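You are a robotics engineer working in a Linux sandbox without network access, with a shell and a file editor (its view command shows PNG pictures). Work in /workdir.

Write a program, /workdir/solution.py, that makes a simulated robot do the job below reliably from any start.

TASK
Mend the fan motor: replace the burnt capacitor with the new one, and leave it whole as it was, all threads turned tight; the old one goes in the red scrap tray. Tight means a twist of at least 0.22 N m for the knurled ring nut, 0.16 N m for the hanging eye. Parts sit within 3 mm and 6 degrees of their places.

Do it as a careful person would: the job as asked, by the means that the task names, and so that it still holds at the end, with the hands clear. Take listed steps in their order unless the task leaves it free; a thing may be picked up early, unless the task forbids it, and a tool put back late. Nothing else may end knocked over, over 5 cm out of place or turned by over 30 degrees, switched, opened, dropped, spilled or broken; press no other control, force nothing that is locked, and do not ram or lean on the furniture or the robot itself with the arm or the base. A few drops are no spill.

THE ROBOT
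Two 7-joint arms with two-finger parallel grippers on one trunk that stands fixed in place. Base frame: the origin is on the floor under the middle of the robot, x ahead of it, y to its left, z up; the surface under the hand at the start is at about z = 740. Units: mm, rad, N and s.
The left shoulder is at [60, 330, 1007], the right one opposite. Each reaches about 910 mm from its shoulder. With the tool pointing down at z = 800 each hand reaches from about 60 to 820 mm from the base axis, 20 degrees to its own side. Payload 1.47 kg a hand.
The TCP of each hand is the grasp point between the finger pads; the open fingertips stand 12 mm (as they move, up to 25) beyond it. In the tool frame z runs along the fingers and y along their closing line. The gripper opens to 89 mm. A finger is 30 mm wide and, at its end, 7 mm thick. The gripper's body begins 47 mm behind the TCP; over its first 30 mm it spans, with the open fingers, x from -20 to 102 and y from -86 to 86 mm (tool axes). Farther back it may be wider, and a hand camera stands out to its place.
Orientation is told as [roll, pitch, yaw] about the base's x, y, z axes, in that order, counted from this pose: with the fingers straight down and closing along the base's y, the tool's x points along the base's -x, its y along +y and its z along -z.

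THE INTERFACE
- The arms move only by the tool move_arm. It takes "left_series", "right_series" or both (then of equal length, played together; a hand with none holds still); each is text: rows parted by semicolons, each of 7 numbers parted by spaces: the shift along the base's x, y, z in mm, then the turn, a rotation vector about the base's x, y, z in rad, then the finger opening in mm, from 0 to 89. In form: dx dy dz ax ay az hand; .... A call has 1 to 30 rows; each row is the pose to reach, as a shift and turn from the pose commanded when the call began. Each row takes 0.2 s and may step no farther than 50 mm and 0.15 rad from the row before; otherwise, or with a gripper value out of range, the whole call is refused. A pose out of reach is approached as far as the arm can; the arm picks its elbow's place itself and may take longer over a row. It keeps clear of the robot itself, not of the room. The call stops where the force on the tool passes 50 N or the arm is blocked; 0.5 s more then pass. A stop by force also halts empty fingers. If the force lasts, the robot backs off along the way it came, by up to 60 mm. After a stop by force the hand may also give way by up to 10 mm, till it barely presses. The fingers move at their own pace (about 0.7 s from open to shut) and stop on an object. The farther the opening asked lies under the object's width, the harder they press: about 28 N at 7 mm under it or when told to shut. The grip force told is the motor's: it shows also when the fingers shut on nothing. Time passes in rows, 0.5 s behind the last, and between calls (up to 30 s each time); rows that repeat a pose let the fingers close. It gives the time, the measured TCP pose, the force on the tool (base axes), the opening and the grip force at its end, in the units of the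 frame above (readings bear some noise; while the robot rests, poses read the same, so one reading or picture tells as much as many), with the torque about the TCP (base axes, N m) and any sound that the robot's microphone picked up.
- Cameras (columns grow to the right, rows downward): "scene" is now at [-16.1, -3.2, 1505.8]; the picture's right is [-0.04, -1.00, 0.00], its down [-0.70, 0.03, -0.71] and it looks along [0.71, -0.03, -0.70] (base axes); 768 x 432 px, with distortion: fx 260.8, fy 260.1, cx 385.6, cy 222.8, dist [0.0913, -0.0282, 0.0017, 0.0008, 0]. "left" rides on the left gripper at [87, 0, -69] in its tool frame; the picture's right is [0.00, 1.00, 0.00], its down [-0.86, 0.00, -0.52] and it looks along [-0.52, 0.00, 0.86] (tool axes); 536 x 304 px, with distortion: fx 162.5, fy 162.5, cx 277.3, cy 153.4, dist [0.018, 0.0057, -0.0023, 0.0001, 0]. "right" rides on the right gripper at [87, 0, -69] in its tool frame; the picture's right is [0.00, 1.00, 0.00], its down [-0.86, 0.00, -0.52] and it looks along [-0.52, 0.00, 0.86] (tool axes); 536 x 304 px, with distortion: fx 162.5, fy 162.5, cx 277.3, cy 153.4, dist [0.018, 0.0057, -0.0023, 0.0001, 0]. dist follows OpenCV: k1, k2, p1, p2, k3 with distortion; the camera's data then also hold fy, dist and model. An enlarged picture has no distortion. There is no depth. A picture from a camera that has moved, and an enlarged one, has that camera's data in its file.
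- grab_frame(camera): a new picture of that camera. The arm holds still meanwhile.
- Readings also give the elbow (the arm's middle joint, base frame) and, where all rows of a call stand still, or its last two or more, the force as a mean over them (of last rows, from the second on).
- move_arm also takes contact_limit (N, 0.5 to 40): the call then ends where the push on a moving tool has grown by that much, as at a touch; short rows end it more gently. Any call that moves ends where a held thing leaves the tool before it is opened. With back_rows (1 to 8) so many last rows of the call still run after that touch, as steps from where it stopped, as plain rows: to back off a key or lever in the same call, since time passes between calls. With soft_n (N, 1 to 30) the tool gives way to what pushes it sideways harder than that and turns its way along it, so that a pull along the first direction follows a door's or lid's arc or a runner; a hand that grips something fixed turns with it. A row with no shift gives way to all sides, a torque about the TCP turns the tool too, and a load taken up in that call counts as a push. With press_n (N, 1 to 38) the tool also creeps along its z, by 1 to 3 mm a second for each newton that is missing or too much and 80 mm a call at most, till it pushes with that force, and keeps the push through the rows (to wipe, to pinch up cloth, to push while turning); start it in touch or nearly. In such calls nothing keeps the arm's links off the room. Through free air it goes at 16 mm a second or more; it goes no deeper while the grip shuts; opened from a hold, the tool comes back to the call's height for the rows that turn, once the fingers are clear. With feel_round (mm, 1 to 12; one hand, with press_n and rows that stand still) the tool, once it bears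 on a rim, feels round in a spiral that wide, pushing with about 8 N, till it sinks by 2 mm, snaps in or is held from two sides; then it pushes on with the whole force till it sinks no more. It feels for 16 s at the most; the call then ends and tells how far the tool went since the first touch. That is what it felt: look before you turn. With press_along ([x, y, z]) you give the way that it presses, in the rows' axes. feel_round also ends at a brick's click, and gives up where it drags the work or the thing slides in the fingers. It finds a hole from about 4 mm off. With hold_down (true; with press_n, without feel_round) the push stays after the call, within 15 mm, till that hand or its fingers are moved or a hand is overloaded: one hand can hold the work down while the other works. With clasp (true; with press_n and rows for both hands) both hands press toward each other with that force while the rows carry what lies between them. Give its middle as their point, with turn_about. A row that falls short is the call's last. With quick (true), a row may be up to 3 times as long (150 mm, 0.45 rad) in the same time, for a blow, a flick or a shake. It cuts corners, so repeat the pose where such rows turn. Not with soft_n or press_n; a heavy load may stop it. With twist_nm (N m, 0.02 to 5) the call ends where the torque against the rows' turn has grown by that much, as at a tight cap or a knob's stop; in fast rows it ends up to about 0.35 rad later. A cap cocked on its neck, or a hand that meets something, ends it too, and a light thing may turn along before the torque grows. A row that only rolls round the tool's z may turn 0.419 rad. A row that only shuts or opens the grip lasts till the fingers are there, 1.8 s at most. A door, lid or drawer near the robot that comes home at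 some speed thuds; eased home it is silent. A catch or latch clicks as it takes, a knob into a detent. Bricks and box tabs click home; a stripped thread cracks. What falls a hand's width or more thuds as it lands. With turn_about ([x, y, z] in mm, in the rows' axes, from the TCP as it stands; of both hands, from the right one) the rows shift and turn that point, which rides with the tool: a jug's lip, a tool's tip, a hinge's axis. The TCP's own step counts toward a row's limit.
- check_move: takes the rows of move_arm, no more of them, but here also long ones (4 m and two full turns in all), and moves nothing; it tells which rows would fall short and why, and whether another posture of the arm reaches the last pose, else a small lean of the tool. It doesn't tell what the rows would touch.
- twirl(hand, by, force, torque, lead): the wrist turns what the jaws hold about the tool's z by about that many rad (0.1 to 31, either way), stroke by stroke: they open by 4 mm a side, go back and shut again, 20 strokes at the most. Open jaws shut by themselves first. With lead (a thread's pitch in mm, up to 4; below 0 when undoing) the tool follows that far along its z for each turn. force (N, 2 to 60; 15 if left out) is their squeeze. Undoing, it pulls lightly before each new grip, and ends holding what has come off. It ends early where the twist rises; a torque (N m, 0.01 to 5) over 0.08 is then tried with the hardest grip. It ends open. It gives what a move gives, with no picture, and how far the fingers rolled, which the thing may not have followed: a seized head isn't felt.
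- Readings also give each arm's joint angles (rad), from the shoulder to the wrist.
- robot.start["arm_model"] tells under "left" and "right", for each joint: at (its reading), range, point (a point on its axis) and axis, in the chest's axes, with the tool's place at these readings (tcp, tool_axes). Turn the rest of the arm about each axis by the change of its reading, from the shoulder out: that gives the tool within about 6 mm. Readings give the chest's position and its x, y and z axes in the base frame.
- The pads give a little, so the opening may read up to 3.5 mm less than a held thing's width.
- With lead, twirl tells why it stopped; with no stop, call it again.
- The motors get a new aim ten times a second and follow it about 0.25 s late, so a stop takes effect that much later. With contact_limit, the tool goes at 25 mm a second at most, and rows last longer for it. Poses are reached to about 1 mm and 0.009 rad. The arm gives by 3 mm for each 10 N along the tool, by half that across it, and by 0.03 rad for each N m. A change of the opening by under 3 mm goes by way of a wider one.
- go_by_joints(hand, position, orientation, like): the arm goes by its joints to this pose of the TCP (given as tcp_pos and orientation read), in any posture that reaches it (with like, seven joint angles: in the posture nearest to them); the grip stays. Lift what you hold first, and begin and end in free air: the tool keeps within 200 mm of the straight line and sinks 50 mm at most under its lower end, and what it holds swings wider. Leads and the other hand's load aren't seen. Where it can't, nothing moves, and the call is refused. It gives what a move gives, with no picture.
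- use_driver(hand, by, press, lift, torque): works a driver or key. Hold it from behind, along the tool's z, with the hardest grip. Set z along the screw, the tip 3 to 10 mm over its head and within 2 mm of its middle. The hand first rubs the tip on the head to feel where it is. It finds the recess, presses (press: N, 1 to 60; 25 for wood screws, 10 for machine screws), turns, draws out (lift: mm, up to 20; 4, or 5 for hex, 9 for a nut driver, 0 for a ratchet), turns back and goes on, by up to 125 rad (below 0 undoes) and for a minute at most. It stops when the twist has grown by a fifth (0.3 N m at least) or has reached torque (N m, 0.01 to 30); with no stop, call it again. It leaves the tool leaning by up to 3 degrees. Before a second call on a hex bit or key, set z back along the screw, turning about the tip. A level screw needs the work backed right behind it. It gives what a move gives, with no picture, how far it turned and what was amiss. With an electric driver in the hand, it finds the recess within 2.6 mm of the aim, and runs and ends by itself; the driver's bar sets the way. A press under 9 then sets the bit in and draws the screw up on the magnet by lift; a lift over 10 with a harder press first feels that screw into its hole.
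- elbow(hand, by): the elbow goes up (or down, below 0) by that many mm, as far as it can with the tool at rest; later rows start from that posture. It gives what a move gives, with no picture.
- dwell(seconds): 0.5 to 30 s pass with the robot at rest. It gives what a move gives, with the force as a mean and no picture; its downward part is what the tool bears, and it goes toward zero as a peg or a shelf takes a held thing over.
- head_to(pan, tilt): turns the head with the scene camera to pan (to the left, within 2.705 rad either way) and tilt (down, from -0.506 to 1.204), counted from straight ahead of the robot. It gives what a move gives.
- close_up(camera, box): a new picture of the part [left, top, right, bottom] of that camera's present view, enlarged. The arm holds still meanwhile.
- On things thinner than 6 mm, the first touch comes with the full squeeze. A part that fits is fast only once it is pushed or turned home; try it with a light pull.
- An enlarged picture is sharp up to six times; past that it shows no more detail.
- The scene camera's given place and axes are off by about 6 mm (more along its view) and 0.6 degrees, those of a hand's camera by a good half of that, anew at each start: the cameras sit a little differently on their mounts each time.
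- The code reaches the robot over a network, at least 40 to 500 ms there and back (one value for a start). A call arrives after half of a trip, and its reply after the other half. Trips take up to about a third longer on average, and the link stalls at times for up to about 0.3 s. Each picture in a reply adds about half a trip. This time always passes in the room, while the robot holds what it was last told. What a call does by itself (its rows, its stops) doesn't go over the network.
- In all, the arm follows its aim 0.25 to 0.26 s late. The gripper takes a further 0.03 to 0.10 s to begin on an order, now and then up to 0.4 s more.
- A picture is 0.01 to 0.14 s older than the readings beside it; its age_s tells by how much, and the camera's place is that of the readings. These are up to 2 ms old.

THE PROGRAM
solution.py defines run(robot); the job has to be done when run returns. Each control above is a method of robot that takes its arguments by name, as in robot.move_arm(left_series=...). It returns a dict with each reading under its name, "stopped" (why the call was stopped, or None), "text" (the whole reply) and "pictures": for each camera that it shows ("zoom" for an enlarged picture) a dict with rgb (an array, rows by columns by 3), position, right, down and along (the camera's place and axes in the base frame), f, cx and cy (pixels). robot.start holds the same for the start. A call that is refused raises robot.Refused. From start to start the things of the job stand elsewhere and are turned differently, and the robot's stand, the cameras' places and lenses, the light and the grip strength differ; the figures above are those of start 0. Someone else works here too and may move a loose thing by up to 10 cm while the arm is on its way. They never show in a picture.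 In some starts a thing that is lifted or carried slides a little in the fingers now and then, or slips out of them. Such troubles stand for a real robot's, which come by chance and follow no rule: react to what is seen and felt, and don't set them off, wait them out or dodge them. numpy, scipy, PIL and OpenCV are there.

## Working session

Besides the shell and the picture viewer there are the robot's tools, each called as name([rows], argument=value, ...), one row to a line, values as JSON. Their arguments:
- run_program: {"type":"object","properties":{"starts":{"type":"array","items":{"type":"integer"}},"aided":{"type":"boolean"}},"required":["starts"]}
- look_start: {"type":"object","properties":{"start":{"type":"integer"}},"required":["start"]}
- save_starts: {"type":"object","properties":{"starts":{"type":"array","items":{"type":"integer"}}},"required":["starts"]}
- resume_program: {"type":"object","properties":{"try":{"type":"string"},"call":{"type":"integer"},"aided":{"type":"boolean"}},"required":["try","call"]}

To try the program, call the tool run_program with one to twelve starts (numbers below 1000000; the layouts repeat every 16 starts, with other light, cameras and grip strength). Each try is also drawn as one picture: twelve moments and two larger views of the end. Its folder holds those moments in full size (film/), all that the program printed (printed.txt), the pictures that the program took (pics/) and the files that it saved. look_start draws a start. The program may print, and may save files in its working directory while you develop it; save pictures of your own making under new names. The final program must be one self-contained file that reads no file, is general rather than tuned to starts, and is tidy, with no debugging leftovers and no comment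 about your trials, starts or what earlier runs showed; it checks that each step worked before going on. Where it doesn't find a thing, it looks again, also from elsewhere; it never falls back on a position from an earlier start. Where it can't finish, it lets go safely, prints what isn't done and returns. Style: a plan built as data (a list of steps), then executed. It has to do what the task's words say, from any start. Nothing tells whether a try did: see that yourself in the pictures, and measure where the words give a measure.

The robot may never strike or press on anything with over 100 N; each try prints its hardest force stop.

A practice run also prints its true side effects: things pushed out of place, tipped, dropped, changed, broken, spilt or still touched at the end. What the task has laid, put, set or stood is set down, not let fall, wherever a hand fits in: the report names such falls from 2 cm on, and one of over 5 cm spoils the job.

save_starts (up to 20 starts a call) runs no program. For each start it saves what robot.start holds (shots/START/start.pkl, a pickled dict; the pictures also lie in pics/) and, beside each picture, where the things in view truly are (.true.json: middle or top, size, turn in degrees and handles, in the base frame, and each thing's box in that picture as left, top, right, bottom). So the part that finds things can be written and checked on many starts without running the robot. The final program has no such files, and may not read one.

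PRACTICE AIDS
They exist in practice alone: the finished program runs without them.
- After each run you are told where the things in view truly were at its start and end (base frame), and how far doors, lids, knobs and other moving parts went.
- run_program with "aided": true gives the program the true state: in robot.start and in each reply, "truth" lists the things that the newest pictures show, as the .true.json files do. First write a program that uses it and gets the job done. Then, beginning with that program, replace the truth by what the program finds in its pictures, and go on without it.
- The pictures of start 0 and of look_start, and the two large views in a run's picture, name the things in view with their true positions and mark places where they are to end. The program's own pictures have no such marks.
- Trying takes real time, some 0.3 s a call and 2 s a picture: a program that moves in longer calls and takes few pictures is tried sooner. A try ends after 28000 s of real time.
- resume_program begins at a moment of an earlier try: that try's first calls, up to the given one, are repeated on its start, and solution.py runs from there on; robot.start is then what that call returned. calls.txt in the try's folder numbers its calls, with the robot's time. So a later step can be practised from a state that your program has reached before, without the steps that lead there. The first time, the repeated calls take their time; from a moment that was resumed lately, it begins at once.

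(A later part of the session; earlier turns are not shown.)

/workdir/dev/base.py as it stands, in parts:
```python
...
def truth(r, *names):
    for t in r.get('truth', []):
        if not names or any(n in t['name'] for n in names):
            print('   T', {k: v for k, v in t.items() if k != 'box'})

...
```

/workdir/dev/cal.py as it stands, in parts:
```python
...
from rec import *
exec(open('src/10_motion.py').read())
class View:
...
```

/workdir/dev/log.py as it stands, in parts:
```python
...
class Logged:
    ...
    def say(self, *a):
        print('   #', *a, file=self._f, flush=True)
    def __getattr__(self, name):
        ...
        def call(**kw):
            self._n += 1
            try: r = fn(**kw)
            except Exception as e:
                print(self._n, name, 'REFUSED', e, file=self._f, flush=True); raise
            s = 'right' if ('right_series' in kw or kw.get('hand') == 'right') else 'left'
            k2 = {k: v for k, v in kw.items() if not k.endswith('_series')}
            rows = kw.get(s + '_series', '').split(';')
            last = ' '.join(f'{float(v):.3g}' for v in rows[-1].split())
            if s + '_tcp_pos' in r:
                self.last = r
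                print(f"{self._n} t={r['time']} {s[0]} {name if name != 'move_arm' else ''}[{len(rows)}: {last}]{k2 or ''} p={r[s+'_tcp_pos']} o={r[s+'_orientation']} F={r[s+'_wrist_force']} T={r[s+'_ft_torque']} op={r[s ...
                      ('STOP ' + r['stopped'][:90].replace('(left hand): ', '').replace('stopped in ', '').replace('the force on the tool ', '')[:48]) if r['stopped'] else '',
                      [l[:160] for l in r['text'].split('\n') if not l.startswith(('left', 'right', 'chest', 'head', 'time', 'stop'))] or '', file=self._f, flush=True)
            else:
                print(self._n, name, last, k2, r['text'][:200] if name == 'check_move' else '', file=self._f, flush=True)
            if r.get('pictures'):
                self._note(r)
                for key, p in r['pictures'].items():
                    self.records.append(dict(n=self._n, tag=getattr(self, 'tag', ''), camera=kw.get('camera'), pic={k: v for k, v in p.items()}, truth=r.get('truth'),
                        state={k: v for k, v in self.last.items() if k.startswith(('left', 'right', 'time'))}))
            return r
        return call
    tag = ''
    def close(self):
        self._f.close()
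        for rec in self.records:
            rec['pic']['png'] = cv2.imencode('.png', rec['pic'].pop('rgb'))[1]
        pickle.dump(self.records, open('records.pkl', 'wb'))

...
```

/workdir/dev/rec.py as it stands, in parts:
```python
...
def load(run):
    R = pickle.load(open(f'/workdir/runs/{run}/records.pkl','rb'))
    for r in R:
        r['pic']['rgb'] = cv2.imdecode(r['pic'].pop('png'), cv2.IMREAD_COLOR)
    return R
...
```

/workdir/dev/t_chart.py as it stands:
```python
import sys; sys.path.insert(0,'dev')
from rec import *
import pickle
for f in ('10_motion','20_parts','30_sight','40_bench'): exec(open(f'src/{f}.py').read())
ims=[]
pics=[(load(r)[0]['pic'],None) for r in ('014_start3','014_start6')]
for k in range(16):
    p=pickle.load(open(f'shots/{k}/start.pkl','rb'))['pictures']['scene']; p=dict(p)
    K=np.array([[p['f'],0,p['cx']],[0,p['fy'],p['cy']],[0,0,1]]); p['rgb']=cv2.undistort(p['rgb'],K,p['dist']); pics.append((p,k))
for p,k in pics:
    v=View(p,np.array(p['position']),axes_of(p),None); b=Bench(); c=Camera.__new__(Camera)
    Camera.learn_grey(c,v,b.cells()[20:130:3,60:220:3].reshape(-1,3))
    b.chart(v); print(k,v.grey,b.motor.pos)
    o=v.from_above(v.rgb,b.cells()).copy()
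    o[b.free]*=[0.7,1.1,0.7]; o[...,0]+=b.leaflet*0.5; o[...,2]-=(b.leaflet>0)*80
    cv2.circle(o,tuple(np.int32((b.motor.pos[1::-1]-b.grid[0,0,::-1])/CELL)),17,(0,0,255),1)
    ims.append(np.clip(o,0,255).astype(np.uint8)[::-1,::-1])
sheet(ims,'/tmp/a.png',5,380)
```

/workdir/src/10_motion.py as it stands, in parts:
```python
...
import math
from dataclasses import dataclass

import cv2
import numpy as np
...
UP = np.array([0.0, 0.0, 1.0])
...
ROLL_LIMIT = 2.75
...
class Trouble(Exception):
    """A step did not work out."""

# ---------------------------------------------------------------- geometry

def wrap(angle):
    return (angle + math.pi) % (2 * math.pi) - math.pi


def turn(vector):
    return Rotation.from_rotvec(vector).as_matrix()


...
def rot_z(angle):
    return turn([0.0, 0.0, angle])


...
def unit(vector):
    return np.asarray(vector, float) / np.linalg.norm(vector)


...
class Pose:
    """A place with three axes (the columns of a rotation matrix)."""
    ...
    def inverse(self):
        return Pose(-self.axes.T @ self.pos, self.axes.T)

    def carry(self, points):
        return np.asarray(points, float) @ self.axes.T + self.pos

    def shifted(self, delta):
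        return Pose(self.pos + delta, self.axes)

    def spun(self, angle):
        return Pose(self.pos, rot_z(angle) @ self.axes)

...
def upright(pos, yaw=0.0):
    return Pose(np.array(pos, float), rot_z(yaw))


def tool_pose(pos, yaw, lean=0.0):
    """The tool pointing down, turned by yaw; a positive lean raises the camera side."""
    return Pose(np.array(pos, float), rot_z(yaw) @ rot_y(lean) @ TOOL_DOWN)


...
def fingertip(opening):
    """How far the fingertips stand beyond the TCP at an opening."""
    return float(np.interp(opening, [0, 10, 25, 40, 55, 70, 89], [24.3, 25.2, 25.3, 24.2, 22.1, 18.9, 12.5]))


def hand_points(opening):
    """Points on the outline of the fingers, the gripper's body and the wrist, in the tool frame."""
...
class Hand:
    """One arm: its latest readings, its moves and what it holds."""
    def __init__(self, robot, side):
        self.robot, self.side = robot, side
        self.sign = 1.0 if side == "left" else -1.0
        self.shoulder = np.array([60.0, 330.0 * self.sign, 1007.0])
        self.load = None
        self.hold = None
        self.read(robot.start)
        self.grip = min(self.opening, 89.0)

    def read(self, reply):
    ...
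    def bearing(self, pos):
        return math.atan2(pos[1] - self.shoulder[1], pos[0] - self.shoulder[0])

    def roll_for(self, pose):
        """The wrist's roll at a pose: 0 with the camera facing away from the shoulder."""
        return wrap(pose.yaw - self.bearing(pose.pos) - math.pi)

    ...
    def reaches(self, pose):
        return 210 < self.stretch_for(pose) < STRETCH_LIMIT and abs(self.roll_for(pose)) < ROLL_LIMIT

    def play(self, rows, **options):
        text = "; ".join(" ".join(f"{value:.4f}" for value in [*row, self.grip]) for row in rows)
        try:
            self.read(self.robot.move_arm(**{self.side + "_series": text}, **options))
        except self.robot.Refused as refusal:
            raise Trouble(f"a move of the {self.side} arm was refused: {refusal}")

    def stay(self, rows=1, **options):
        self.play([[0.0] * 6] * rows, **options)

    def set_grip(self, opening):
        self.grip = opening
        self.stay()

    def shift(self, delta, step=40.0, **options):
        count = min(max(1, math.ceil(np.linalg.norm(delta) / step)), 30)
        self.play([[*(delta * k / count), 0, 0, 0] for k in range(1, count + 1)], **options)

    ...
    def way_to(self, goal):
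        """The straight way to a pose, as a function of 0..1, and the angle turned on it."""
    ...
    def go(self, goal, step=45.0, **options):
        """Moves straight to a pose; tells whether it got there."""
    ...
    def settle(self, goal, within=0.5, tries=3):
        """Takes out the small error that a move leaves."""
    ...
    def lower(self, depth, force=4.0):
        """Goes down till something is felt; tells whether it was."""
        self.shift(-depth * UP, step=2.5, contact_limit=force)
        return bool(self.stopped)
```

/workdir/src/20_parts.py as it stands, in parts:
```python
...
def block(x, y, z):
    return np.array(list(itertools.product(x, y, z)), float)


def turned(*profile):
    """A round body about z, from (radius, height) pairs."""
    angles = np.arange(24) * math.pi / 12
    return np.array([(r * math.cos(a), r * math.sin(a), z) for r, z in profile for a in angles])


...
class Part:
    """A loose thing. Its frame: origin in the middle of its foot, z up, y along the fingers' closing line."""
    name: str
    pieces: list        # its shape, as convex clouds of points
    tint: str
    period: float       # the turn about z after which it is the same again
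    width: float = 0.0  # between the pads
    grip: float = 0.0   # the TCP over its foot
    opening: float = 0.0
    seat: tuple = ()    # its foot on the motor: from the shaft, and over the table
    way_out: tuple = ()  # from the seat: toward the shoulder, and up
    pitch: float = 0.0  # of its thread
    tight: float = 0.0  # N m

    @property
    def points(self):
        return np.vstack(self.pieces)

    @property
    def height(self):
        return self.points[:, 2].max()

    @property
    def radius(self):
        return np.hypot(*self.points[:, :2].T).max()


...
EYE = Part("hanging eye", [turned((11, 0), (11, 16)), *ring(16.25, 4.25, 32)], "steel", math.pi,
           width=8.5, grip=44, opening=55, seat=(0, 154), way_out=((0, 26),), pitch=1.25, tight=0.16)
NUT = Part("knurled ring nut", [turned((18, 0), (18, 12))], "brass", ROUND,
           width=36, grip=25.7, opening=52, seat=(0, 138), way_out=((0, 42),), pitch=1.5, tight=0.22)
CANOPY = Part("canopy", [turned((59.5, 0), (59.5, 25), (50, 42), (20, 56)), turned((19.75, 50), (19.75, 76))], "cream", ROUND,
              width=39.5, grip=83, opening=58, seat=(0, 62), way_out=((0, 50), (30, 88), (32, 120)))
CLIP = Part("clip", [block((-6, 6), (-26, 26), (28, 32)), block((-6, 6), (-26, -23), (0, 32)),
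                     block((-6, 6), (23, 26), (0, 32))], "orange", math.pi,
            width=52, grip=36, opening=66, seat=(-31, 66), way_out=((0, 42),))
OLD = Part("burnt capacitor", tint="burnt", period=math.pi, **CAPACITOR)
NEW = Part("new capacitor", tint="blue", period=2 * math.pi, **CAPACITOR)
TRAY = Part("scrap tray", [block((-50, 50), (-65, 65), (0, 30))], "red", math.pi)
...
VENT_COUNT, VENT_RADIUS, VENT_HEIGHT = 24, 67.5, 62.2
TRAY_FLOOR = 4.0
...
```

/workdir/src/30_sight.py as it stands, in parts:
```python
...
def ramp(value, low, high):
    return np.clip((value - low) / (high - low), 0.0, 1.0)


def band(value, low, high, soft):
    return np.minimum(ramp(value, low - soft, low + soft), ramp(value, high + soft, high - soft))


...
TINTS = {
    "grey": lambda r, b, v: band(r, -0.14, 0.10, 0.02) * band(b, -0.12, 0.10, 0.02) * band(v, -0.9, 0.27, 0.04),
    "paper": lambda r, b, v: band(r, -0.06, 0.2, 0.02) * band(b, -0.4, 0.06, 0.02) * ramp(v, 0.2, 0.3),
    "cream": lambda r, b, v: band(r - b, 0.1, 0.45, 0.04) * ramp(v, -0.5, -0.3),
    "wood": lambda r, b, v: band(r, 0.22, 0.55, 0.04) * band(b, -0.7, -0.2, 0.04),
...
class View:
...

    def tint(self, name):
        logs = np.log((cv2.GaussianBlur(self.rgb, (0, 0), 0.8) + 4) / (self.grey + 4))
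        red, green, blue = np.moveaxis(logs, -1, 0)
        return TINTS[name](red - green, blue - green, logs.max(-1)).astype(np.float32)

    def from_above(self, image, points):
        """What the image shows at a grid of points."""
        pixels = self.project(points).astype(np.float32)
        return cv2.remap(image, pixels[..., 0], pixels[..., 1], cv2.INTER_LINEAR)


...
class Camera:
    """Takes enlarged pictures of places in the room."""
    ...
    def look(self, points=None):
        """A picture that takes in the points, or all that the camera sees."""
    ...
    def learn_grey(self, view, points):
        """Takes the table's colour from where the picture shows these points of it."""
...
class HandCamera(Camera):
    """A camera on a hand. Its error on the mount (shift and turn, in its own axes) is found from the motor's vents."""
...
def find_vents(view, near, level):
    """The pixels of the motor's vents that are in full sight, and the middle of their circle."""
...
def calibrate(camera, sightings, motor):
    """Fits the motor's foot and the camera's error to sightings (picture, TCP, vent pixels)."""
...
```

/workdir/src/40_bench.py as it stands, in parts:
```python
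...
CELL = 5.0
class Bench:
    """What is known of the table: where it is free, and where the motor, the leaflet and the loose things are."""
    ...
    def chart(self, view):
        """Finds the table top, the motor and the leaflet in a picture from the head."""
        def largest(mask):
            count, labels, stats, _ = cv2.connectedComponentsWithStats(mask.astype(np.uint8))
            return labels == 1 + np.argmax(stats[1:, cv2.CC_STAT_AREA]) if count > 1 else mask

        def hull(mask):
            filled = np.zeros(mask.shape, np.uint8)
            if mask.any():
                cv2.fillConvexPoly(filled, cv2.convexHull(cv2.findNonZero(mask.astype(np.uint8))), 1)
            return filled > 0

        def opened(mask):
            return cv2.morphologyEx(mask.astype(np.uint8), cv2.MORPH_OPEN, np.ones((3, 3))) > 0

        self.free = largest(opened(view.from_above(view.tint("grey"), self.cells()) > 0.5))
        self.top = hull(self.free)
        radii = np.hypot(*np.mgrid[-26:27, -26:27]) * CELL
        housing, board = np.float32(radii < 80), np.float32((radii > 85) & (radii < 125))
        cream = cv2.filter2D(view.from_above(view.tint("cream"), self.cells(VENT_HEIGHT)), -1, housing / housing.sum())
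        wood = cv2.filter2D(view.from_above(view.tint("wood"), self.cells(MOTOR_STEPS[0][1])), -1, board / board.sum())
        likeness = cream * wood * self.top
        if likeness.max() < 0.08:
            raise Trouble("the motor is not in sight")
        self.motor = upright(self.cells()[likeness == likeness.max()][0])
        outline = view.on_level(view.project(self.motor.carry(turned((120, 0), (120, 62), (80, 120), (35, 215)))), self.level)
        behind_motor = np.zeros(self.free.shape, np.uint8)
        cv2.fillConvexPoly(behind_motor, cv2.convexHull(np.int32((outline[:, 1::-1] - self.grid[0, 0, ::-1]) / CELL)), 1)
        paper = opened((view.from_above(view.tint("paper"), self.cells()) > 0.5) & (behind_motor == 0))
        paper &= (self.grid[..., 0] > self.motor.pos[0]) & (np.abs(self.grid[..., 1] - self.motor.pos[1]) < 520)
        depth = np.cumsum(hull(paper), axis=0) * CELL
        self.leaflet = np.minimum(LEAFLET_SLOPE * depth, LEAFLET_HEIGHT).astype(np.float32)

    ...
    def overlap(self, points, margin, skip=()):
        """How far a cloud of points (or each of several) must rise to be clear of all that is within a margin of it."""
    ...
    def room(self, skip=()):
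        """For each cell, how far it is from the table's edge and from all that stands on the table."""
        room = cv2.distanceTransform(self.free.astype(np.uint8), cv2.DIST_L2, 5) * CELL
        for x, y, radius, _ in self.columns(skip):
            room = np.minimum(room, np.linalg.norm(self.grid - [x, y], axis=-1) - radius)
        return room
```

View /tmp/a.png

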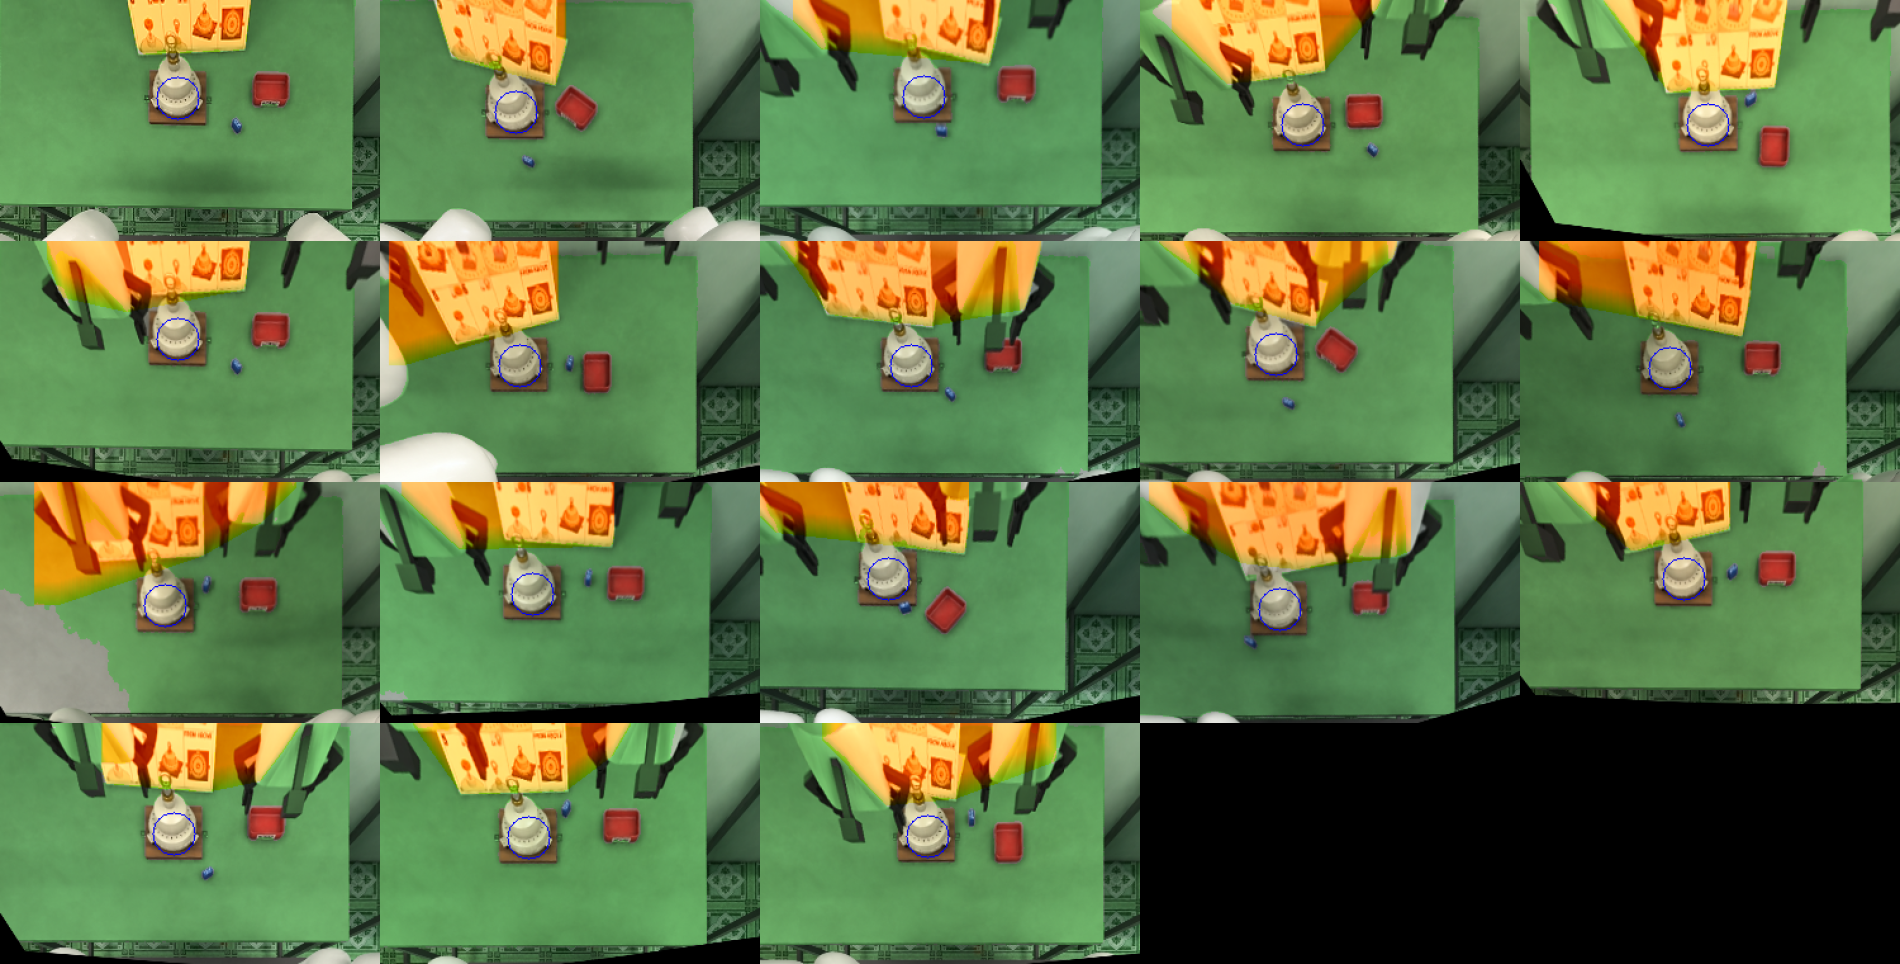

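```bash
cd /workdir; python3 - <<'E'
s=open('src/30_sight.py').read()
s=s.replace('''    "grey": lambda r, b, v: band(r, -0.14, 0.10, 0.02) * band(b, -0.12, 0.10, 0.02) * band(v, -0.9, 0.27, 0.04),
    "paper": lambda r, b, v: band(r, -0.06, 0.2, 0.02) * band(b, -0.4, 0.06, 0.02) * ramp(v, 0.2, 0.3),
''','''    "grey": lambda r, b, v: band(r, -0.14, 0.10, 0.02) * band(b, -0.12, 0.10, 0.02) * ramp(v, -1.0, -0.8),
''')
s=s.replace('''    def tint(self, name):
        logs = np.log((cv2.GaussianBlur(self.rgb, (0, 0), 0.8) + 4) / (self.grey + 4))
''','''    @cached_property
    def smooth(self):
        return cv2.GaussianBlur(self.rgb, (0, 0), 0.9)

    @cached_property
    def slopes(self):
        """The steepness of the colours, and its direction as the cosine and sine of the doubled angle."""
        logs = np.log(self.smooth + 25)
        dx, dy = cv2.Sobel(logs, -1, 1, 0) / 8, cv2.Sobel(logs, -1, 0, 1) / 8
        power = (dx * dx + dy * dy).mean(2) + 1e-12
        return np.sqrt(power), (dx * dx - dy * dy).mean(2) / power, 2 * (dx * dy).mean(2) / power

    def tint(self, name):
        logs = np.log((self.smooth + 4) / (self.grey + 4))
''')
open('src/30_sight.py','w').write(s)
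s=open('src/10_motion.py').read()
s=s.replace("from dataclasses import dataclass\n","from dataclasses import dataclass\nfrom functools import cached_property\n")
s=s.replace('''            raise Trouble(f"a move of the {self.side} arm was refused: {refusal}")
''','''            raise Trouble(f"a move of the {self.side} arm was refused: {refusal}")
        if self.load and self.opening < 0.6 * self.load_width:
            part, self.load = self.load, None
            raise Dropped(part, self.pose @ self.hold)
''')
s=s.replace('''# ---------------------------------------------------------------- geometry
''','''class Dropped(Trouble):
    """A part has left the fingers."""

    def __init__(self, part, pose):
        super().__init__(f"the {part.name} slipped out of the fingers")
        self.part, self.pose = part, pose


# ---------------------------------------------------------------- geometry
''')
s=s.replace('''        self.load = None
        self.hold = None
''','''        self.load, self.hold, self.load_width = None, None, 0.0
''')
s=s.replace('''    def play(self, rows, **options):''','''    def outline(self):
        """Points on the hand and on what it holds, in the tool frame."""
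        points = hand_points(max(self.opening, self.grip))
        return np.vstack([points, self.hold.carry(self.load.points)]) if self.load else points

    def play(self, rows, **options):''')
open('src/10_motion.py','w').write(s)
s=open('src/20_parts.py').read()
s=s.replace("@property","@cached_property")
open('src/20_parts.py','w').write(s)
s=open('src/40_bench.py').read()
s=s.replace('''        self.free = largest(opened(view.from_above(view.tint("grey"), self.cells()) > 0.5))
''','''        plain = view.tint("grey") * (view.slopes[0] < 0.025)
        self.free = largest(opened(view.from_above(plain, self.cells()) > 0.5))
''')
a=s.index('        paper = opened('); b=s.index('        self.leaflet = np.min')
s=s[:a]+'''        loose = cv2.dilate(view.from_above(view.tint("red") + view.tint("blue"), self.cells()), np.ones((7, 7))) > 0.5
        rest = self.top & ~self.free & ~loose & (behind_motor == 0)
        count, labels, stats, _ = cv2.connectedComponentsWithStats(np.uint8(opened(rest, 7)))
        depth = np.cumsum(hull((labels > 0) & (stats[labels, cv2.CC_STAT_AREA] * CELL ** 2 > 100 ** 2)), axis=0) * CELL
'''+s[b:]
s=s.replace("def opened(mask):","def opened(mask, size=3):").replace("np.ones((3, 3))) > 0","np.ones((size, size))) > 0")
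open('src/40_bench.py','w').write(s)
E
cat > src/50_job.py <<'E'


# ---------------------------------------------------------------- the work

REST = np.array([270.0, 540.0, 1150.0])
TRAVEL_GAP = 16.0


def upper_corners(values):
    """The indices of the corners of the upper hull of evenly spaced values."""
    corners = []
    for k, value in enumerate(values):
        while len(corners) > 1:
            a, b = corners[-2:]
            if values[b] > values[a] + (value - values[a]) * (b - a) / (k - a) + 1:
                break
            corners.pop()
        corners.append(k)
    return corners


def ball(middle, radius):
    return np.asarray(middle) + radius * np.vstack([np.eye(3), -np.eye(3)])


@dataclass(frozen=True)
class Grasp:
    hand: Hand
    tool: Pose      # in the part's frame
    width: float
    opening: float


class Job:
    def __init__(self, robot):
        self.robot = robot
        self.left, self.right = Hand(robot, "left"), Hand(robot, "right")
        self.head = Camera(robot, "scene")
        self.cameras = {hand: HandCamera(robot, hand) for hand in (self.left, self.right)}
        self.bench = Bench()
        self.seated = {EYE, NUT, CANOPY, CLIP, OLD}
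        self.working = None

    # ------------------------------------------------------------ getting about

    def rest_pose(self, hand):
        pos = REST * [1, hand.sign, 1]
        return tool_pose(pos, hand.bearing(pos) + math.pi + np.clip(hand.wrist_roll, -2.0, 2.0))

    def rest(self):
        """Takes the working hand up and aside."""
        if self.working:
            self.travel(self.working, self.rest_pose(self.working))
            self.working = None

    def travel(self, hand, goal):
        """Takes a hand to a pose, over whatever stands in the way."""
        if self.working is not hand:
            self.rest()
            self.working = hand
        way, _ = hand.way_to(goal)
        poses, outline = [way(t) for t in np.linspace(0, 1, 31)], hand.outline()
        lifts = np.maximum(self.bench.overlap(np.array([pose.carry(outline) for pose in poses]), 14) + TRAVEL_GAP, 0)
        stops = [poses[k].shifted(lifts[k] * UP) for k in upper_corners(lifts) if 0 < k < 30 or lifts[k] > 3]
        for stop in stops + [goal]:
            arrived = hand.go(stop)
            if hand.stopped:
                hand.stay(4)
                raise Trouble(f"the {hand.side} hand was stopped on its way")
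        if not arrived:
            raise Trouble(f"the {hand.side} hand cannot reach its goal")

    def fits(self, hand, tool, opening, margin, skip=()):
        return hand.reaches(tool) and self.bench.overlap(tool.carry(hand_points(opening)), margin, skip) < -0.5

    # ------------------------------------------------------------ looking

    def survey(self):
        for hand in (self.left, self.right):
            hand.go(self.rest_pose(hand))
        self.robot.head_to(pan=0.0, tilt=0.8)
        self.head.look()
        view = self.head.look(block((260, 1050), (-480, 620), (self.bench.level,)))
        self.head.learn_grey(view, self.bench.cells()[20:130:3, 60:220:3].reshape(-1, 3))
        self.bench.chart(view)
        self.place_seated()
        self.first_guess(view)

    def place_seated(self):
        self.bench.poses.update({part: self.bench.seat(part) for part in self.seated})

    def measure_motor(self):
        hand, camera, bench = self.left, self.cameras[self.left], self.bench
        hand.grip = 89.0
        sightings, views = [], []
        for roll, lean in ((-2.4, 0.0), (-1.6, -0.3), (-0.8, 0.0), (0.0, 0.4), (0.8, 0.0), (1.6, 0.3), (2.4, 0.0)):
            foot = bench.motor.pos
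            inward = unit((hand.shoulder - foot) * [1, 1, 0])
            tool = tool_pose(foot + 240 * UP + 45 * inward, hand.bearing(foot) + math.pi + roll, lean)
            self.travel(hand, tool.shifted(-tool.axes[:, 2] * [120, 120, 0]))
            view = camera.look(turned((95 if sightings else 130, VENT_HEIGHT)) + foot)
            pixels, middle = find_vents(view, foot, bench.level + VENT_HEIGHT)
            if middle is not None:
                sightings.append((camera.picture, hand.pos, pixels))
                bench.motor = upright([*middle, bench.level])
                self.place_seated()
        if len(sightings) < 5:
            raise Trouble("the motor's vents are not in sight")
        foot = calibrate(camera, sightings, bench.motor.pos)
        bench.motor, bench.level = upright(foot), foot[2]
        self.place_seated()

    def aim_at(self, hand, part, pose):
        return self.cameras[hand].look(ball(pose.carry(part.height / 2 * UP), max(part.radius, part.height / 2) + 18))

    def viewpoint(self, target, distance, skip=()):
        """A hand and a pose of it from which its camera looks at a point."""
        for hand in sorted((self.left, self.right), key=lambda h: h is not self.working):
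            mount = self.cameras[hand].mount
            for lean, swing in itertools.product((0.0, 0.3, 0.55), sorted(np.arange(-6, 6) * math.pi / 6, key=abs)):
                tool = tool_pose([0, 0, 0], hand.pose.yaw + swing, lean)
                tool = tool.shifted(target - (tool @ mount).carry(distance * UP))
                sight = np.linspace(target + 3 * UP, (tool @ mount).pos, 20)
                if self.fits(hand, tool.shifted(-TRAVEL_GAP * UP), 89, 14) and self.bench.overlap(sight, 10, skip) < 15:
                    return hand, tool
        raise Trouble("no hand can look there")

    def locate(self, part):
        target = self.bench.poses[part].carry(part.height / 2 * UP)
        hand, tool = self.viewpoint(target, 220, [part])
        hand.grip = 89.0
        self.travel(hand, tool)
        self.see_resting(hand, part, wide=True)

    # ------------------------------------------------------------ on the table

    def plain_grasps(self, hand, part):
        """The grasps with which a part goes on to the motor, the deeper ones first."""
        yaws = sorted(np.arange(0, 2 * math.pi - 0.01, part.period), key=lambda yaw: abs(wrap(yaw)))
        return [Grasp(hand, tool_pose((part.grip + less) * UP, yaw), part.width, part.opening)
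                for less in ((0, 5) if part.seat[0] else (0,)) for yaw in yaws]

    def any_grasps(self, part):
        for lean, hand in itertools.product((0.0, 0.2, -0.2, 0.4, -0.4), (self.left, self.right)):
            for yaw in np.arange(0, 2 * math.pi - 0.01, min(part.period, math.pi if part is EYE else math.pi / 2)):
                width = np.ptp(part.points @ rot_z(yaw)[:, 1]) if part.seat[0] else part.width
                tip = max(part.grip - 24, 15 * math.sin(abs(lean)) + 1.5)
                tool = tool_pose(tip * UP, yaw, lean)
                yield Grasp(hand, tool.shifted(-24 * tool.axes[:, 2]), width, width + 24)

    def choose(self, part, grasps, pose=None):
        pose, grasps = pose or self.bench.poses[part], list(grasps)
        for margin in (12, 4):
            for grasp in grasps:
                if self.fits(grasp.hand, pose @ grasp.tool, grasp.opening, margin, [part]):
                    return grasp

    def close_on(self, hand, part, width, pose):
        hand.set_grip(0.0)
        if not width - 4.5 < hand.opening < width + 2.5:
            raise Trouble(f"the fingers missed the {part.name}")
        hand.load, hand.load_width = part, width
        hand.hold = hand.pose.inverse() @ pose
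        hand.hold.pos[1] = 0.0
        self.bench.poses.pop(part, None)

    def let_go(self, hand, pose):
        part, hand.load = hand.load, None
        self.bench.poses[part] = pose
        hand.set_grip(max(hand.load_width + 14, part.opening if part is EYE else 0))

    def pick(self, part, grasp):
        hand, bench = grasp.hand, self.bench
        hand.grip = grasp.opening
        for _ in range(3):
            before = bench.poses[part]
            tool = before @ grasp.tool
            self.travel(hand, tool.shifted((before.pos[2] + part.height + 58 - tool.pos[2]) * UP))
            self.see_resting(hand, part)
            if np.linalg.norm(bench.poses[part].pos - before.pos) < 8:
                break
        pose = bench.poses[part]
        tool = pose @ grasp.tool
        above = tool.shifted((pose.pos[2] + part.height + 28 - tool.pos[2]) * UP)
        hand.go(above)
        hand.settle(above)
        if not hand.go(tool, step=5, contact_limit=8) and hand.pos[2] > tool.pos[2] + 2:
            raise Trouble(f"the fingers met something beside the {part.name}")
        hand.settle(tool)
        self.close_on(hand, part, grasp.width, pose)
        hand.shift(22 * UP, step=8)
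        self.see_held(hand, "lifted")

    def set_down(self, hand, pose):
        part, tool = hand.load, pose @ hand.hold.inverse()
        self.travel(hand, tool.shifted(20 * UP))
        self.see_held(hand, "before down")
        if not hand.lower(26):
            raise Trouble(f"the {part.name} found nothing to stand on")
        self.let_go(hand, pose.shifted((hand.pos - tool.pos) * [1, 1, 0]))

    def spot_for(self, hand, near, taker):
        """A free place for the held part near a point, from where the taker can pick it up."""
        part, bench = hand.load, self.bench
        cells = bench.cells()[::3, ::3][bench.room()[::3, ::3] > part.radius + 55]
        yaw = (hand.pose @ hand.hold).yaw
        for cell in cells[np.argsort(np.linalg.norm(cells[:, :2] - near[:2], axis=1))]:
            if all(260 < np.linalg.norm((cell - h.shoulder)[:2]) < 640 for h in (hand, taker)):
                for swing in sorted(np.arange(-6, 6) * math.pi / 6, key=abs):
                    pose = upright(cell, yaw + swing)
                    grasps = [g for g in self.plain_grasps(taker, part) if abs(taker.roll_for(pose @ g.tool)) < 2.5]
                    if self.fits(hand, pose @ hand.hold.inverse(), part.opening + 10, 15) and self.choose(part, grasps, pose):
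                        return pose
        raise Trouble(f"there is no room for the {part.name}")

    def park(self):
        self.set_down(self.left, self.spot_for(self.left, self.bench.motor.pos, self.left))

    def fetch(self, part, hand):
        """Gets a part into a hand, by way of a better place on the table if need be."""
        for _ in range(3):
            grasp = self.choose(part, self.plain_grasps(hand, part))
            if grasp:
                return self.pick(part, grasp)
            grasp = self.choose(part, self.any_grasps(part))
            if not grasp:
                break
            near = self.bench.poses[part].pos
            self.pick(part, grasp)
            self.set_down(grasp.hand, self.spot_for(grasp.hand, near, hand))
        raise Trouble(f"the {part.name} is out of reach")

    def tray_place(self, hand, hold):
        tray = self.bench.poses[TRAY]
        for lean, inward in itertools.product((0.0, 0.2, 0.4), (0, 15)):
            for yaw in sorted(tray.yaw + np.arange(4) * math.pi / 2, key=lambda yaw: abs(wrap(yaw - hand.pose.yaw))):
                pose = upright(tray.pos + TRAY_FLOOR * UP + inward * unit((hand.shoulder - tray.pos) * [1, 1, 0]), yaw)
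                outward = np.cross(tray.pos - hand.shoulder, UP)
                pose = Pose(pose.pos + 12 * lean * UP, turn(lean * unit(outward)) @ pose.axes)
                if self.fits(hand, pose @ hold.inverse(), OLD.opening, 10, [TRAY, OLD]):
                    return lean, pose
        return math.inf, None

    def scrap(self):
        hold = tool_pose(OLD.grip * UP, 0).inverse()
        hand = min((self.left, self.right), key=lambda h: self.tray_place(h, hold)[0])
        if hand is not self.left:
            self.set_down(self.left, self.spot_for(self.left, (self.bench.poses[TRAY].pos + self.bench.motor.pos) / 2, hand))
            self.fetch(OLD, hand)
        _, pose = self.tray_place(hand, hand.hold)
        self.travel(hand, (pose @ hand.hold.inverse()).shifted(90 * UP))
        self.see_resting(hand, TRAY)
        _, pose = self.tray_place(hand, hand.hold)
        self.set_down(hand, pose)
        hand.shift(90 * UP)
        self.see_resting(hand, OLD)

    # ------------------------------------------------------------ on the motor

    def way_out(self, part):
        inward = unit((self.left.shoulder - self.bench.motor.pos) * [1, 1, 0])
        return [aside * inward + up * UP for aside, up in part.way_out]

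    def approach(self, part, yaw):
        """Brings the open fingers round a part on the motor."""
        hand = self.left
        hand.grip = part.opening
        seat = self.bench.poses[part]
        tool = tool_pose(seat.pos + part.grip * UP, yaw)
        above = tool.shifted((part.height - part.grip + 32) * UP)
        self.travel(hand, above)
        hand.settle(above)
        if not hand.go(tool, step=5, contact_limit=8):
            raise Trouble(f"the fingers met something beside the {part.name}")
        hand.settle(tool)
        return tool

    def lift_out(self, part, tool):
        hand = self.left
        self.seated.discard(part)
        for offset in self.way_out(part):
            hand.go(Pose(tool.pos + offset, hand.pose.axes), step=10)
            if hand.stopped:
                hand.stay(4)
                raise Trouble(f"the {part.name} does not come off")
        self.see_held(hand, "out")

    def comes_up(self, hand):
        """Tries a light pull; tells whether the held part follows."""
        height = hand.pos[2]
        hand.shift(6 * UP, step=2, contact_limit=6)
        return hand.pos[2] > height + 3

    def regrip(self, hand, part, pos, direction):
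        """Opens, rolls back as far as the wrist allows and grips the part on the shaft again."""
        back = -direction * part.period * math.floor((direction * hand.wrist_roll + ROLL_LIMIT + 0.1) / part.period)
        yaw = hand.pose.yaw + back
        hand.load = None
        hand.set_grip(part.opening)
        hand.roll(back)
        hand.settle(tool_pose(pos, yaw), tries=2)
        self.close_on(hand, part, part.width, upright(pos - part.grip * UP, yaw))

    def unscrew(self, part):
        hand, pose = self.left, self.bench.poses[part]
        if part is EYE:
            self.see_seated(EYE)
            pose = self.bench.poses[part]
        yaws = pose.yaw + np.arange(0, 2 * math.pi, part.period)
        rolls = np.array([hand.roll_for(tool_pose(pose.pos, yaw)) for yaw in yaws])
        tool = self.approach(part, yaws[np.argmin(np.where(rolls < -ROLL_LIMIT, math.inf, rolls))])
        self.close_on(hand, part, part.width, upright(pose.pos, tool.yaw))
        pos = tool.pos
        for _ in range(16):
            angle = ROLL_LIMIT - hand.wrist_roll
            rise = part.pitch * angle / (2 * math.pi)
            hand.roll(angle, rise, soft_n=2)
            pos = pos + rise * UP
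            if self.comes_up(hand):
                return self.lift_out(part, tool)
            self.regrip(hand, part, pos, 1)
        raise Trouble(f"the {part.name} does not come off")

    def pull_off(self, part):
        hand = self.left
        if part is CLIP:
            self.see_seated(CLIP)
        pose = self.bench.poses[part]
        tool = self.approach(part, pose.yaw if part.seat[0] else hand.bearing(pose.pos) + math.pi - 2.0)
        self.close_on(hand, part, part.width, pose)
        hand.shift(9 * UP, step=1.5)
        self.lift_out(part, tool)

    def bring_over(self, part):
        """Brings the held part over its seat and gives the tool's pose for the part seated."""
        hand, seat = self.left, self.bench.seat(part)
        goals = [seat.spun(k * part.period) @ hand.hold.inverse() for k in range(round(2 * math.pi / part.period))]
        if part.pitch:
            goal = max((g for g in goals if hand.roll_for(g) < ROLL_LIMIT), key=hand.roll_for)
        elif part is CANOPY:
            goal = goals[0]
        else:
            goal = min(goals, key=lambda g: abs(wrap(g.yaw - seat.yaw)))
        offsets = self.way_out(part)[::-1]
        self.travel(hand, goal.shifted(offsets[0] + 6 * UP))
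        self.see_held(hand, "over")
        for offset in offsets:
            hand.go(goal.shifted(offset), step=6, contact_limit=5)
        hand.settle(goal.shifted(offsets[-1]), within=0.4)
        return goal

    def press_home(self, part, force):
        """Presses on a part's top with the fingertips; gives how far it stands over its seat."""
        hand = self.left
        opening = 0.0 if part is EYE else 8.0 if part.seat[0] else 22.0
        top = self.bench.seat(part).pos + (part.height + fingertip(opening)) * UP
        hand.go(Pose(top + 12 * UP, hand.pose.axes))
        hand.set_grip(opening)
        hand.lower(20)
        hand.stay(6, press_n=force)
        excess = hand.pos[2] - top[2]
        hand.shift(20 * UP)
        return excess

    def plug_in(self, part):
        hand = self.left
        self.fetch(part, hand)
        goal = self.bring_over(part)
        hand.lower(hand.pos[2] - goal.pos[2] + 3)
        force = 6 if part is CANOPY else 18
        hand.stay(10, press_n=force, soft_n=3)
        self.see_held(hand, "in")
        self.let_go(hand, self.bench.seat(part))
        excess = self.press_home(part, force)
        self.note("excess", part.name, excess)
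        if abs(excess) > 2:
            raise Trouble(f"the {part.name} is not home")
        self.seated.add(part)

    def screw_on(self, part):
        hand = self.left
        self.fetch(part, hand)
        goal = self.bring_over(part)
        hand.lower(hand.pos[2] - goal.pos[2])
        self.see_held(hand, "in")
        lowest = self.bench.seat(part).pos + (part.grip + 1.5) * UP
        for stroke in range(18):
            hand.roll(-ROLL_LIMIT - hand.wrist_roll, step=0.3, press_n=4, soft_n=2, twist_nm=0.1)
            if hand.stopped:
                break
            if stroke == 0 and part is NUT or stroke == 1 and part is EYE:
                self.note("caught", not self.comes_up(hand))
            self.regrip(hand, part, np.array([*lowest[:2], max(hand.pos[2], lowest[2])]), -1)
        twists = []
        for _ in range(24):
            if hand.wrist_roll < -ROLL_LIMIT:
                self.regrip(hand, part, lowest, -1)
            hand.roll(-0.05, rest=3)
            twists.append(hand.twist)
            if hand.twist > 0.55 or np.mean(twists[-3:]) > 1.5 * part.tight:
                break
        self.note("twists", part.name, twists)
        self.let_go(hand, self.bench.seat(part).spun(hand.pose.yaw - self.bench.motor.yaw))
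        self.note("excess", part.name, self.press_home(part, 4))
        self.seated.add(part)


PLAN = [
    (Job.survey,), (Job.measure_motor,),
    (Job.unscrew, EYE), (Job.park,), (Job.unscrew, NUT), (Job.park,),
    (Job.pull_off, CANOPY), (Job.park,), (Job.pull_off, CLIP), (Job.park,),
    (Job.pull_off, OLD), (Job.scrap,), (Job.locate, NEW), (Job.plug_in, NEW), (Job.plug_in, CLIP), (Job.plug_in, CANOPY),
    (Job.screw_on, NUT), (Job.screw_on, EYE), (Job.rest,),
]
E
cat > dev/aided.py <<'E'

TRUE = {EYE: 'hanging eye', NUT: 'knurled ring nut', CANOPY: 'canopy', CLIP: 'clip', OLD: 'burnt', NEW: 'new capacitor', TRAY: 'fan scrap tray'}
def true_entry(part):
    for k, t in LOG.truth.items():
        if TRUE[part] in k or (part is OLD and 'old' in k): return t
def true_pose(part):
    t = true_entry(part)
    pos = np.array(t['top']) - [0, 0, 4] if part is TRAY else np.array([*t['centre'][:2], t['foot_top_z'][0]])
    return upright(pos, math.radians(t['yaw'] + (180 if part is EYE else 90)))
class Aided(Job):
    def note(self, *a): LOG.say(*a)
    def first_guess(self, view):
        LOG.say('motor', self.bench.motor.pos)
        for part in (NEW, TRAY): self.bench.poses[part] = true_pose(part)
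    def see_resting(self, hand, part, wide=False):
        guess = self.bench.poses[part]
        LOG.tag = 'rest ' + part.name; LOG.extra = dict(guess=(guess.pos, guess.axes), error=self.cameras[hand].error)
        self.aim_at(hand, part, guess)
        t = true_entry(part); pose = true_pose(part)
        LOG.say('rest', part.name, 'moved', np.round(pose.pos - guess.pos, 1), round(math.degrees(wrap(pose.yaw - guess.yaw))), t.get('tilt'))
        if np.linalg.norm(pose.pos - guess.pos) < 1.0 and part is not NEW: pose = Pose(guess.pos, guess.axes)
        if part.period < 1: pose = Pose(pose.pos, guess.axes)
        self.bench.poses[part] = pose
        LOG.tag = ''
    def see_held(self, hand, when):
        part = hand.load; guess = hand.pose @ hand.hold
        LOG.tag = 'held ' + part.name; LOG.extra = dict(guess=(guess.pos, guess.axes), error=self.cameras[hand].error, when=when)
        self.aim_at(hand, part, guess)
        t = true_entry(part); mid = guess.carry(part.height / 2 * UP)
        LOG.say('held', part.name, when, 'off(tool)', np.round((t['centre'] - mid) @ hand.pose.axes, 1), 'tilt', t['tilt'])
        LOG.tag = ''
    def see_seated(self, part):
        hand = self.left; seat = self.bench.seat(part)
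        hand.grip = 89.0
        self.travel(hand, tool_pose(self.bench.motor.pos + [-25, 8, 255 if part is EYE else 215], 0.5))
        LOG.tag = 'seat ' + part.name; LOG.extra = dict(guess=(seat.pos, seat.axes), error=self.cameras[hand].error)
        if part is EYE:
            self.aim_at(hand, part, seat); self.bench.poses[EYE] = seat.spun(true_pose(EYE).yaw)
        else:
            self.cameras[hand].look(turned((60, 80)) + self.bench.motor.pos)
        LOG.tag = ''

def run(robot):
    job = Aided(robot)
    for step, *args in PLAN:
        LOG.say('=====', step.__name__, *[a.name for a in args]); LOG.tag = step.__name__
        try:
            step(job, *args)
        except Trouble as e:
            LOG.say('TROUBLE', e); print('TROUBLE in', step.__name__, *[a.name for a in args], ':', e)
            LOG.tag = 'trouble'; job.cameras[job.working].look(); job.head.look(ball(job.working.pos * [1, 1, 0] + [0, 0, 780], 250))
            LOG.say([(k, t.get('centre'), t.get('tilt')) for k, t in LOG.truth.items()])
            return
        if step is Job.measure_motor: LOG.say('motor', job.bench.motor.pos, job.cameras[job.left].error)
    print('done')
E
sed -i "s/truth=r.get('truth'),/truth=r.get('truth'), extra=getattr(self, 'extra', None),/; s/^    tag = ''/    tag = ''; extra = None/" dev/log.py
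cat > build.sh <<'E'
#!/bin/bash
# build.sh [dev files...]: concatenates the sources and the given dev files into solution.py
cd /workdir; cat src/*.py "$@" > solution.py; python3 -m pyflakes solution.py 2>/dev/null | grep -v "LOG\|redefinition"; python3 -c "import ast;ast.parse(open('solution.py').read())"; wc -l solution.py
E
chmod +x build.sh; ./build.sh dev/aided.py dev/log.py; python3 dev/t_chart.py | tail -3; python3 -c "
import json;print([t['name'] for t in json.load(open([__import__('glob').glob('runs/009_start0/pics/332*.json')][0][0])).get('things',[])])"; grep -o "[a-z ]*clip[a-z ]*\|[a-z ]*capacitor" -h runs/009_start0/*.txt | sort | uniq -c | sort -rn | head
```

```text
1071 solution.py
13 [142. 146. 138.] [660. 110. 740.]
14 [132. 143. 128.] [645. 210. 740.]
15 [134. 139. 128.] [650. 135. 740.]
[]
      2 retaining clip
      2 new capacitor
```

run_program(starts=[1,3,10,14], aided=true)

```text
start 1: the program ran to its end; ended at 666 s after 448 calls; force stops 0; side effects: none; picture: runs/015_start1/film.png
truly, at the start (base frame, mm): canopy middle [600.0, 150.0, 840.0], turned -90.0 degrees; new capacitor middle [496.0, -126.0, 754.0], turned -133.0 degrees; knurled ring nut middle [600.0, 150.0, 884.0], turned -90.0 degrees; hanging eye middle [600.0, 150.0, 920.0], turned -90.0 degrees; fan scrap tray top [642.0, -92.0, 744.0], turned 92.0 degrees
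truly, at the end (base frame, mm): canopy middle [600.0, 149.0, 840.0], turned -90.0 degrees; new capacitor middle [569.0, 150.0, 820.0], turned -89.0 degrees; knurled ring nut middle [600.0, 150.0, 884.0], turned 133.0 degrees; hanging eye middle [600.0, 150.0, 920.0], turned -179.0 degrees; burnt capacitor middle [630.0, -84.0, 758.0], turned -88.0 degrees; fan scrap tray top [642.0, -92.0, 744.0], turned 92.0 degrees
done

start 3: the program ran to its end; ended at 754 s after 494 calls; force stops 0; side effects: none; picture: runs/015_start3/film.png
truly, at the start (base frame, mm): canopy middle [700.0, 100.0, 840.0], turned -90.0 degrees; new capacitor middle [590.0, -130.0, 754.0], turned -142.0 degrees; knurled ring nut middle [700.0, 100.0, 884.0], turned -90.0 degrees; hanging eye middle [700.0, 100.0, 920.0], turned -90.0 degrees; fan scrap tray top [730.0, -260.0, 744.0], turned -90.0 degrees
truly, at the end (base frame, mm): canopy middle [700.0, 99.0, 840.0], turned -90.0 degrees; new capacitor middle [669.0, 100.0, 820.0], turned -90.0 degrees; knurled ring nut middle [700.0, 100.0, 884.0], turned 132.0 degrees; hanging eye middle [700.0, 100.0, 920.0], turned -180.0 degrees; burnt capacitor middle [729.0, -260.0, 758.0], turned -179.0 degrees; fan scrap tray top [730.0, -260.0, 744.0], turned -90.0 degrees
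done

start 10: the program ran to its end; ended at 476 s after 331 calls; force stops 0; side effects: none; picture: runs/015_start10/film.png
truly, at the start (base frame, mm): canopy middle [700.0, 300.0, 840.0], turned -90.0 degrees; new capacitor middle [583.0, 229.0, 754.0], turned -73.0 degrees; knurled ring nut middle [700.0, 300.0, 884.0], turned -90.0 degrees; hanging eye middle [700.0, 300.0, 920.0], turned -90.0 degrees; fan scrap tray top [569.0, 72.0, 744.0], turned 140.0 degrees
truly, at the end (base frame, mm): canopy middle [700.0, 300.0, 840.0], turned -90.0 degrees; new capacitor middle [669.0, 300.0, 820.0], turned -90.0 degrees; knurled ring nut middle [700.0, 300.0, 893.0], turned 166.0 degrees; hanging eye middle [479.0, 350.0, 766.0], turned -52.0 degrees; burnt capacitor middle [571.0, 72.0, 758.0], turned -40.0 degrees; fan scrap tray top [569.0, 72.0, 744.0], turned 140.0 degrees; leaflet middle [918.0, 200.0, 873.0], turned -96.0 degrees; red scrap tray middle [569.0, 72.0, 755.0], turned 140.0 degrees
TROUBLE in screw_on knurled ring nut : the fingers missed the knurled ring nut

start 14: the program ran to its end; ended at 403 s after 219 calls; force stops 0; side effects: none; picture: runs/015_start14/film.png
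truly, at the start (base frame, mm): canopy middle [650.0, 200.0, 840.0], turned -90.0 degrees; new capacitor middle [749.0, 51.0, 754.0], turned -28.0 degrees; knurled ring nut middle [650.0, 200.0, 884.0], turned -90.0 degrees; hanging eye middle [650.0, 200.0, 920.0], turned -90.0 degrees; fan scrap tray top [680.0, -160.0, 744.0], turned -90.0 degrees
truly, at the end (base frame, mm): canopy middle [406.0, 95.0, 778.0], turned -90.0 degrees; new capacitor middle [749.0, 51.0, 754.0], turned -28.0 degrees; retaining clip middle [584.0, 424.0, 756.0], turned -120.0 degrees; knurled ring nut middle [539.0, 5.0, 746.0], turned 120.0 degrees; hanging eye middle [455.0, 304.0, 766.0], turned -35.0 degrees; burnt capacitor middle [533.0, -105.0, 754.0], turned -121.0 degrees; fan scrap tray top [680.0, -160.0, 744.0], turned -90.0 degrees; red scrap tray middle [680.0, -160.0, 755.0], turned -90.0 degrees
TROUBLE in scrap : the burnt capacitor slipped out of the fingers
```

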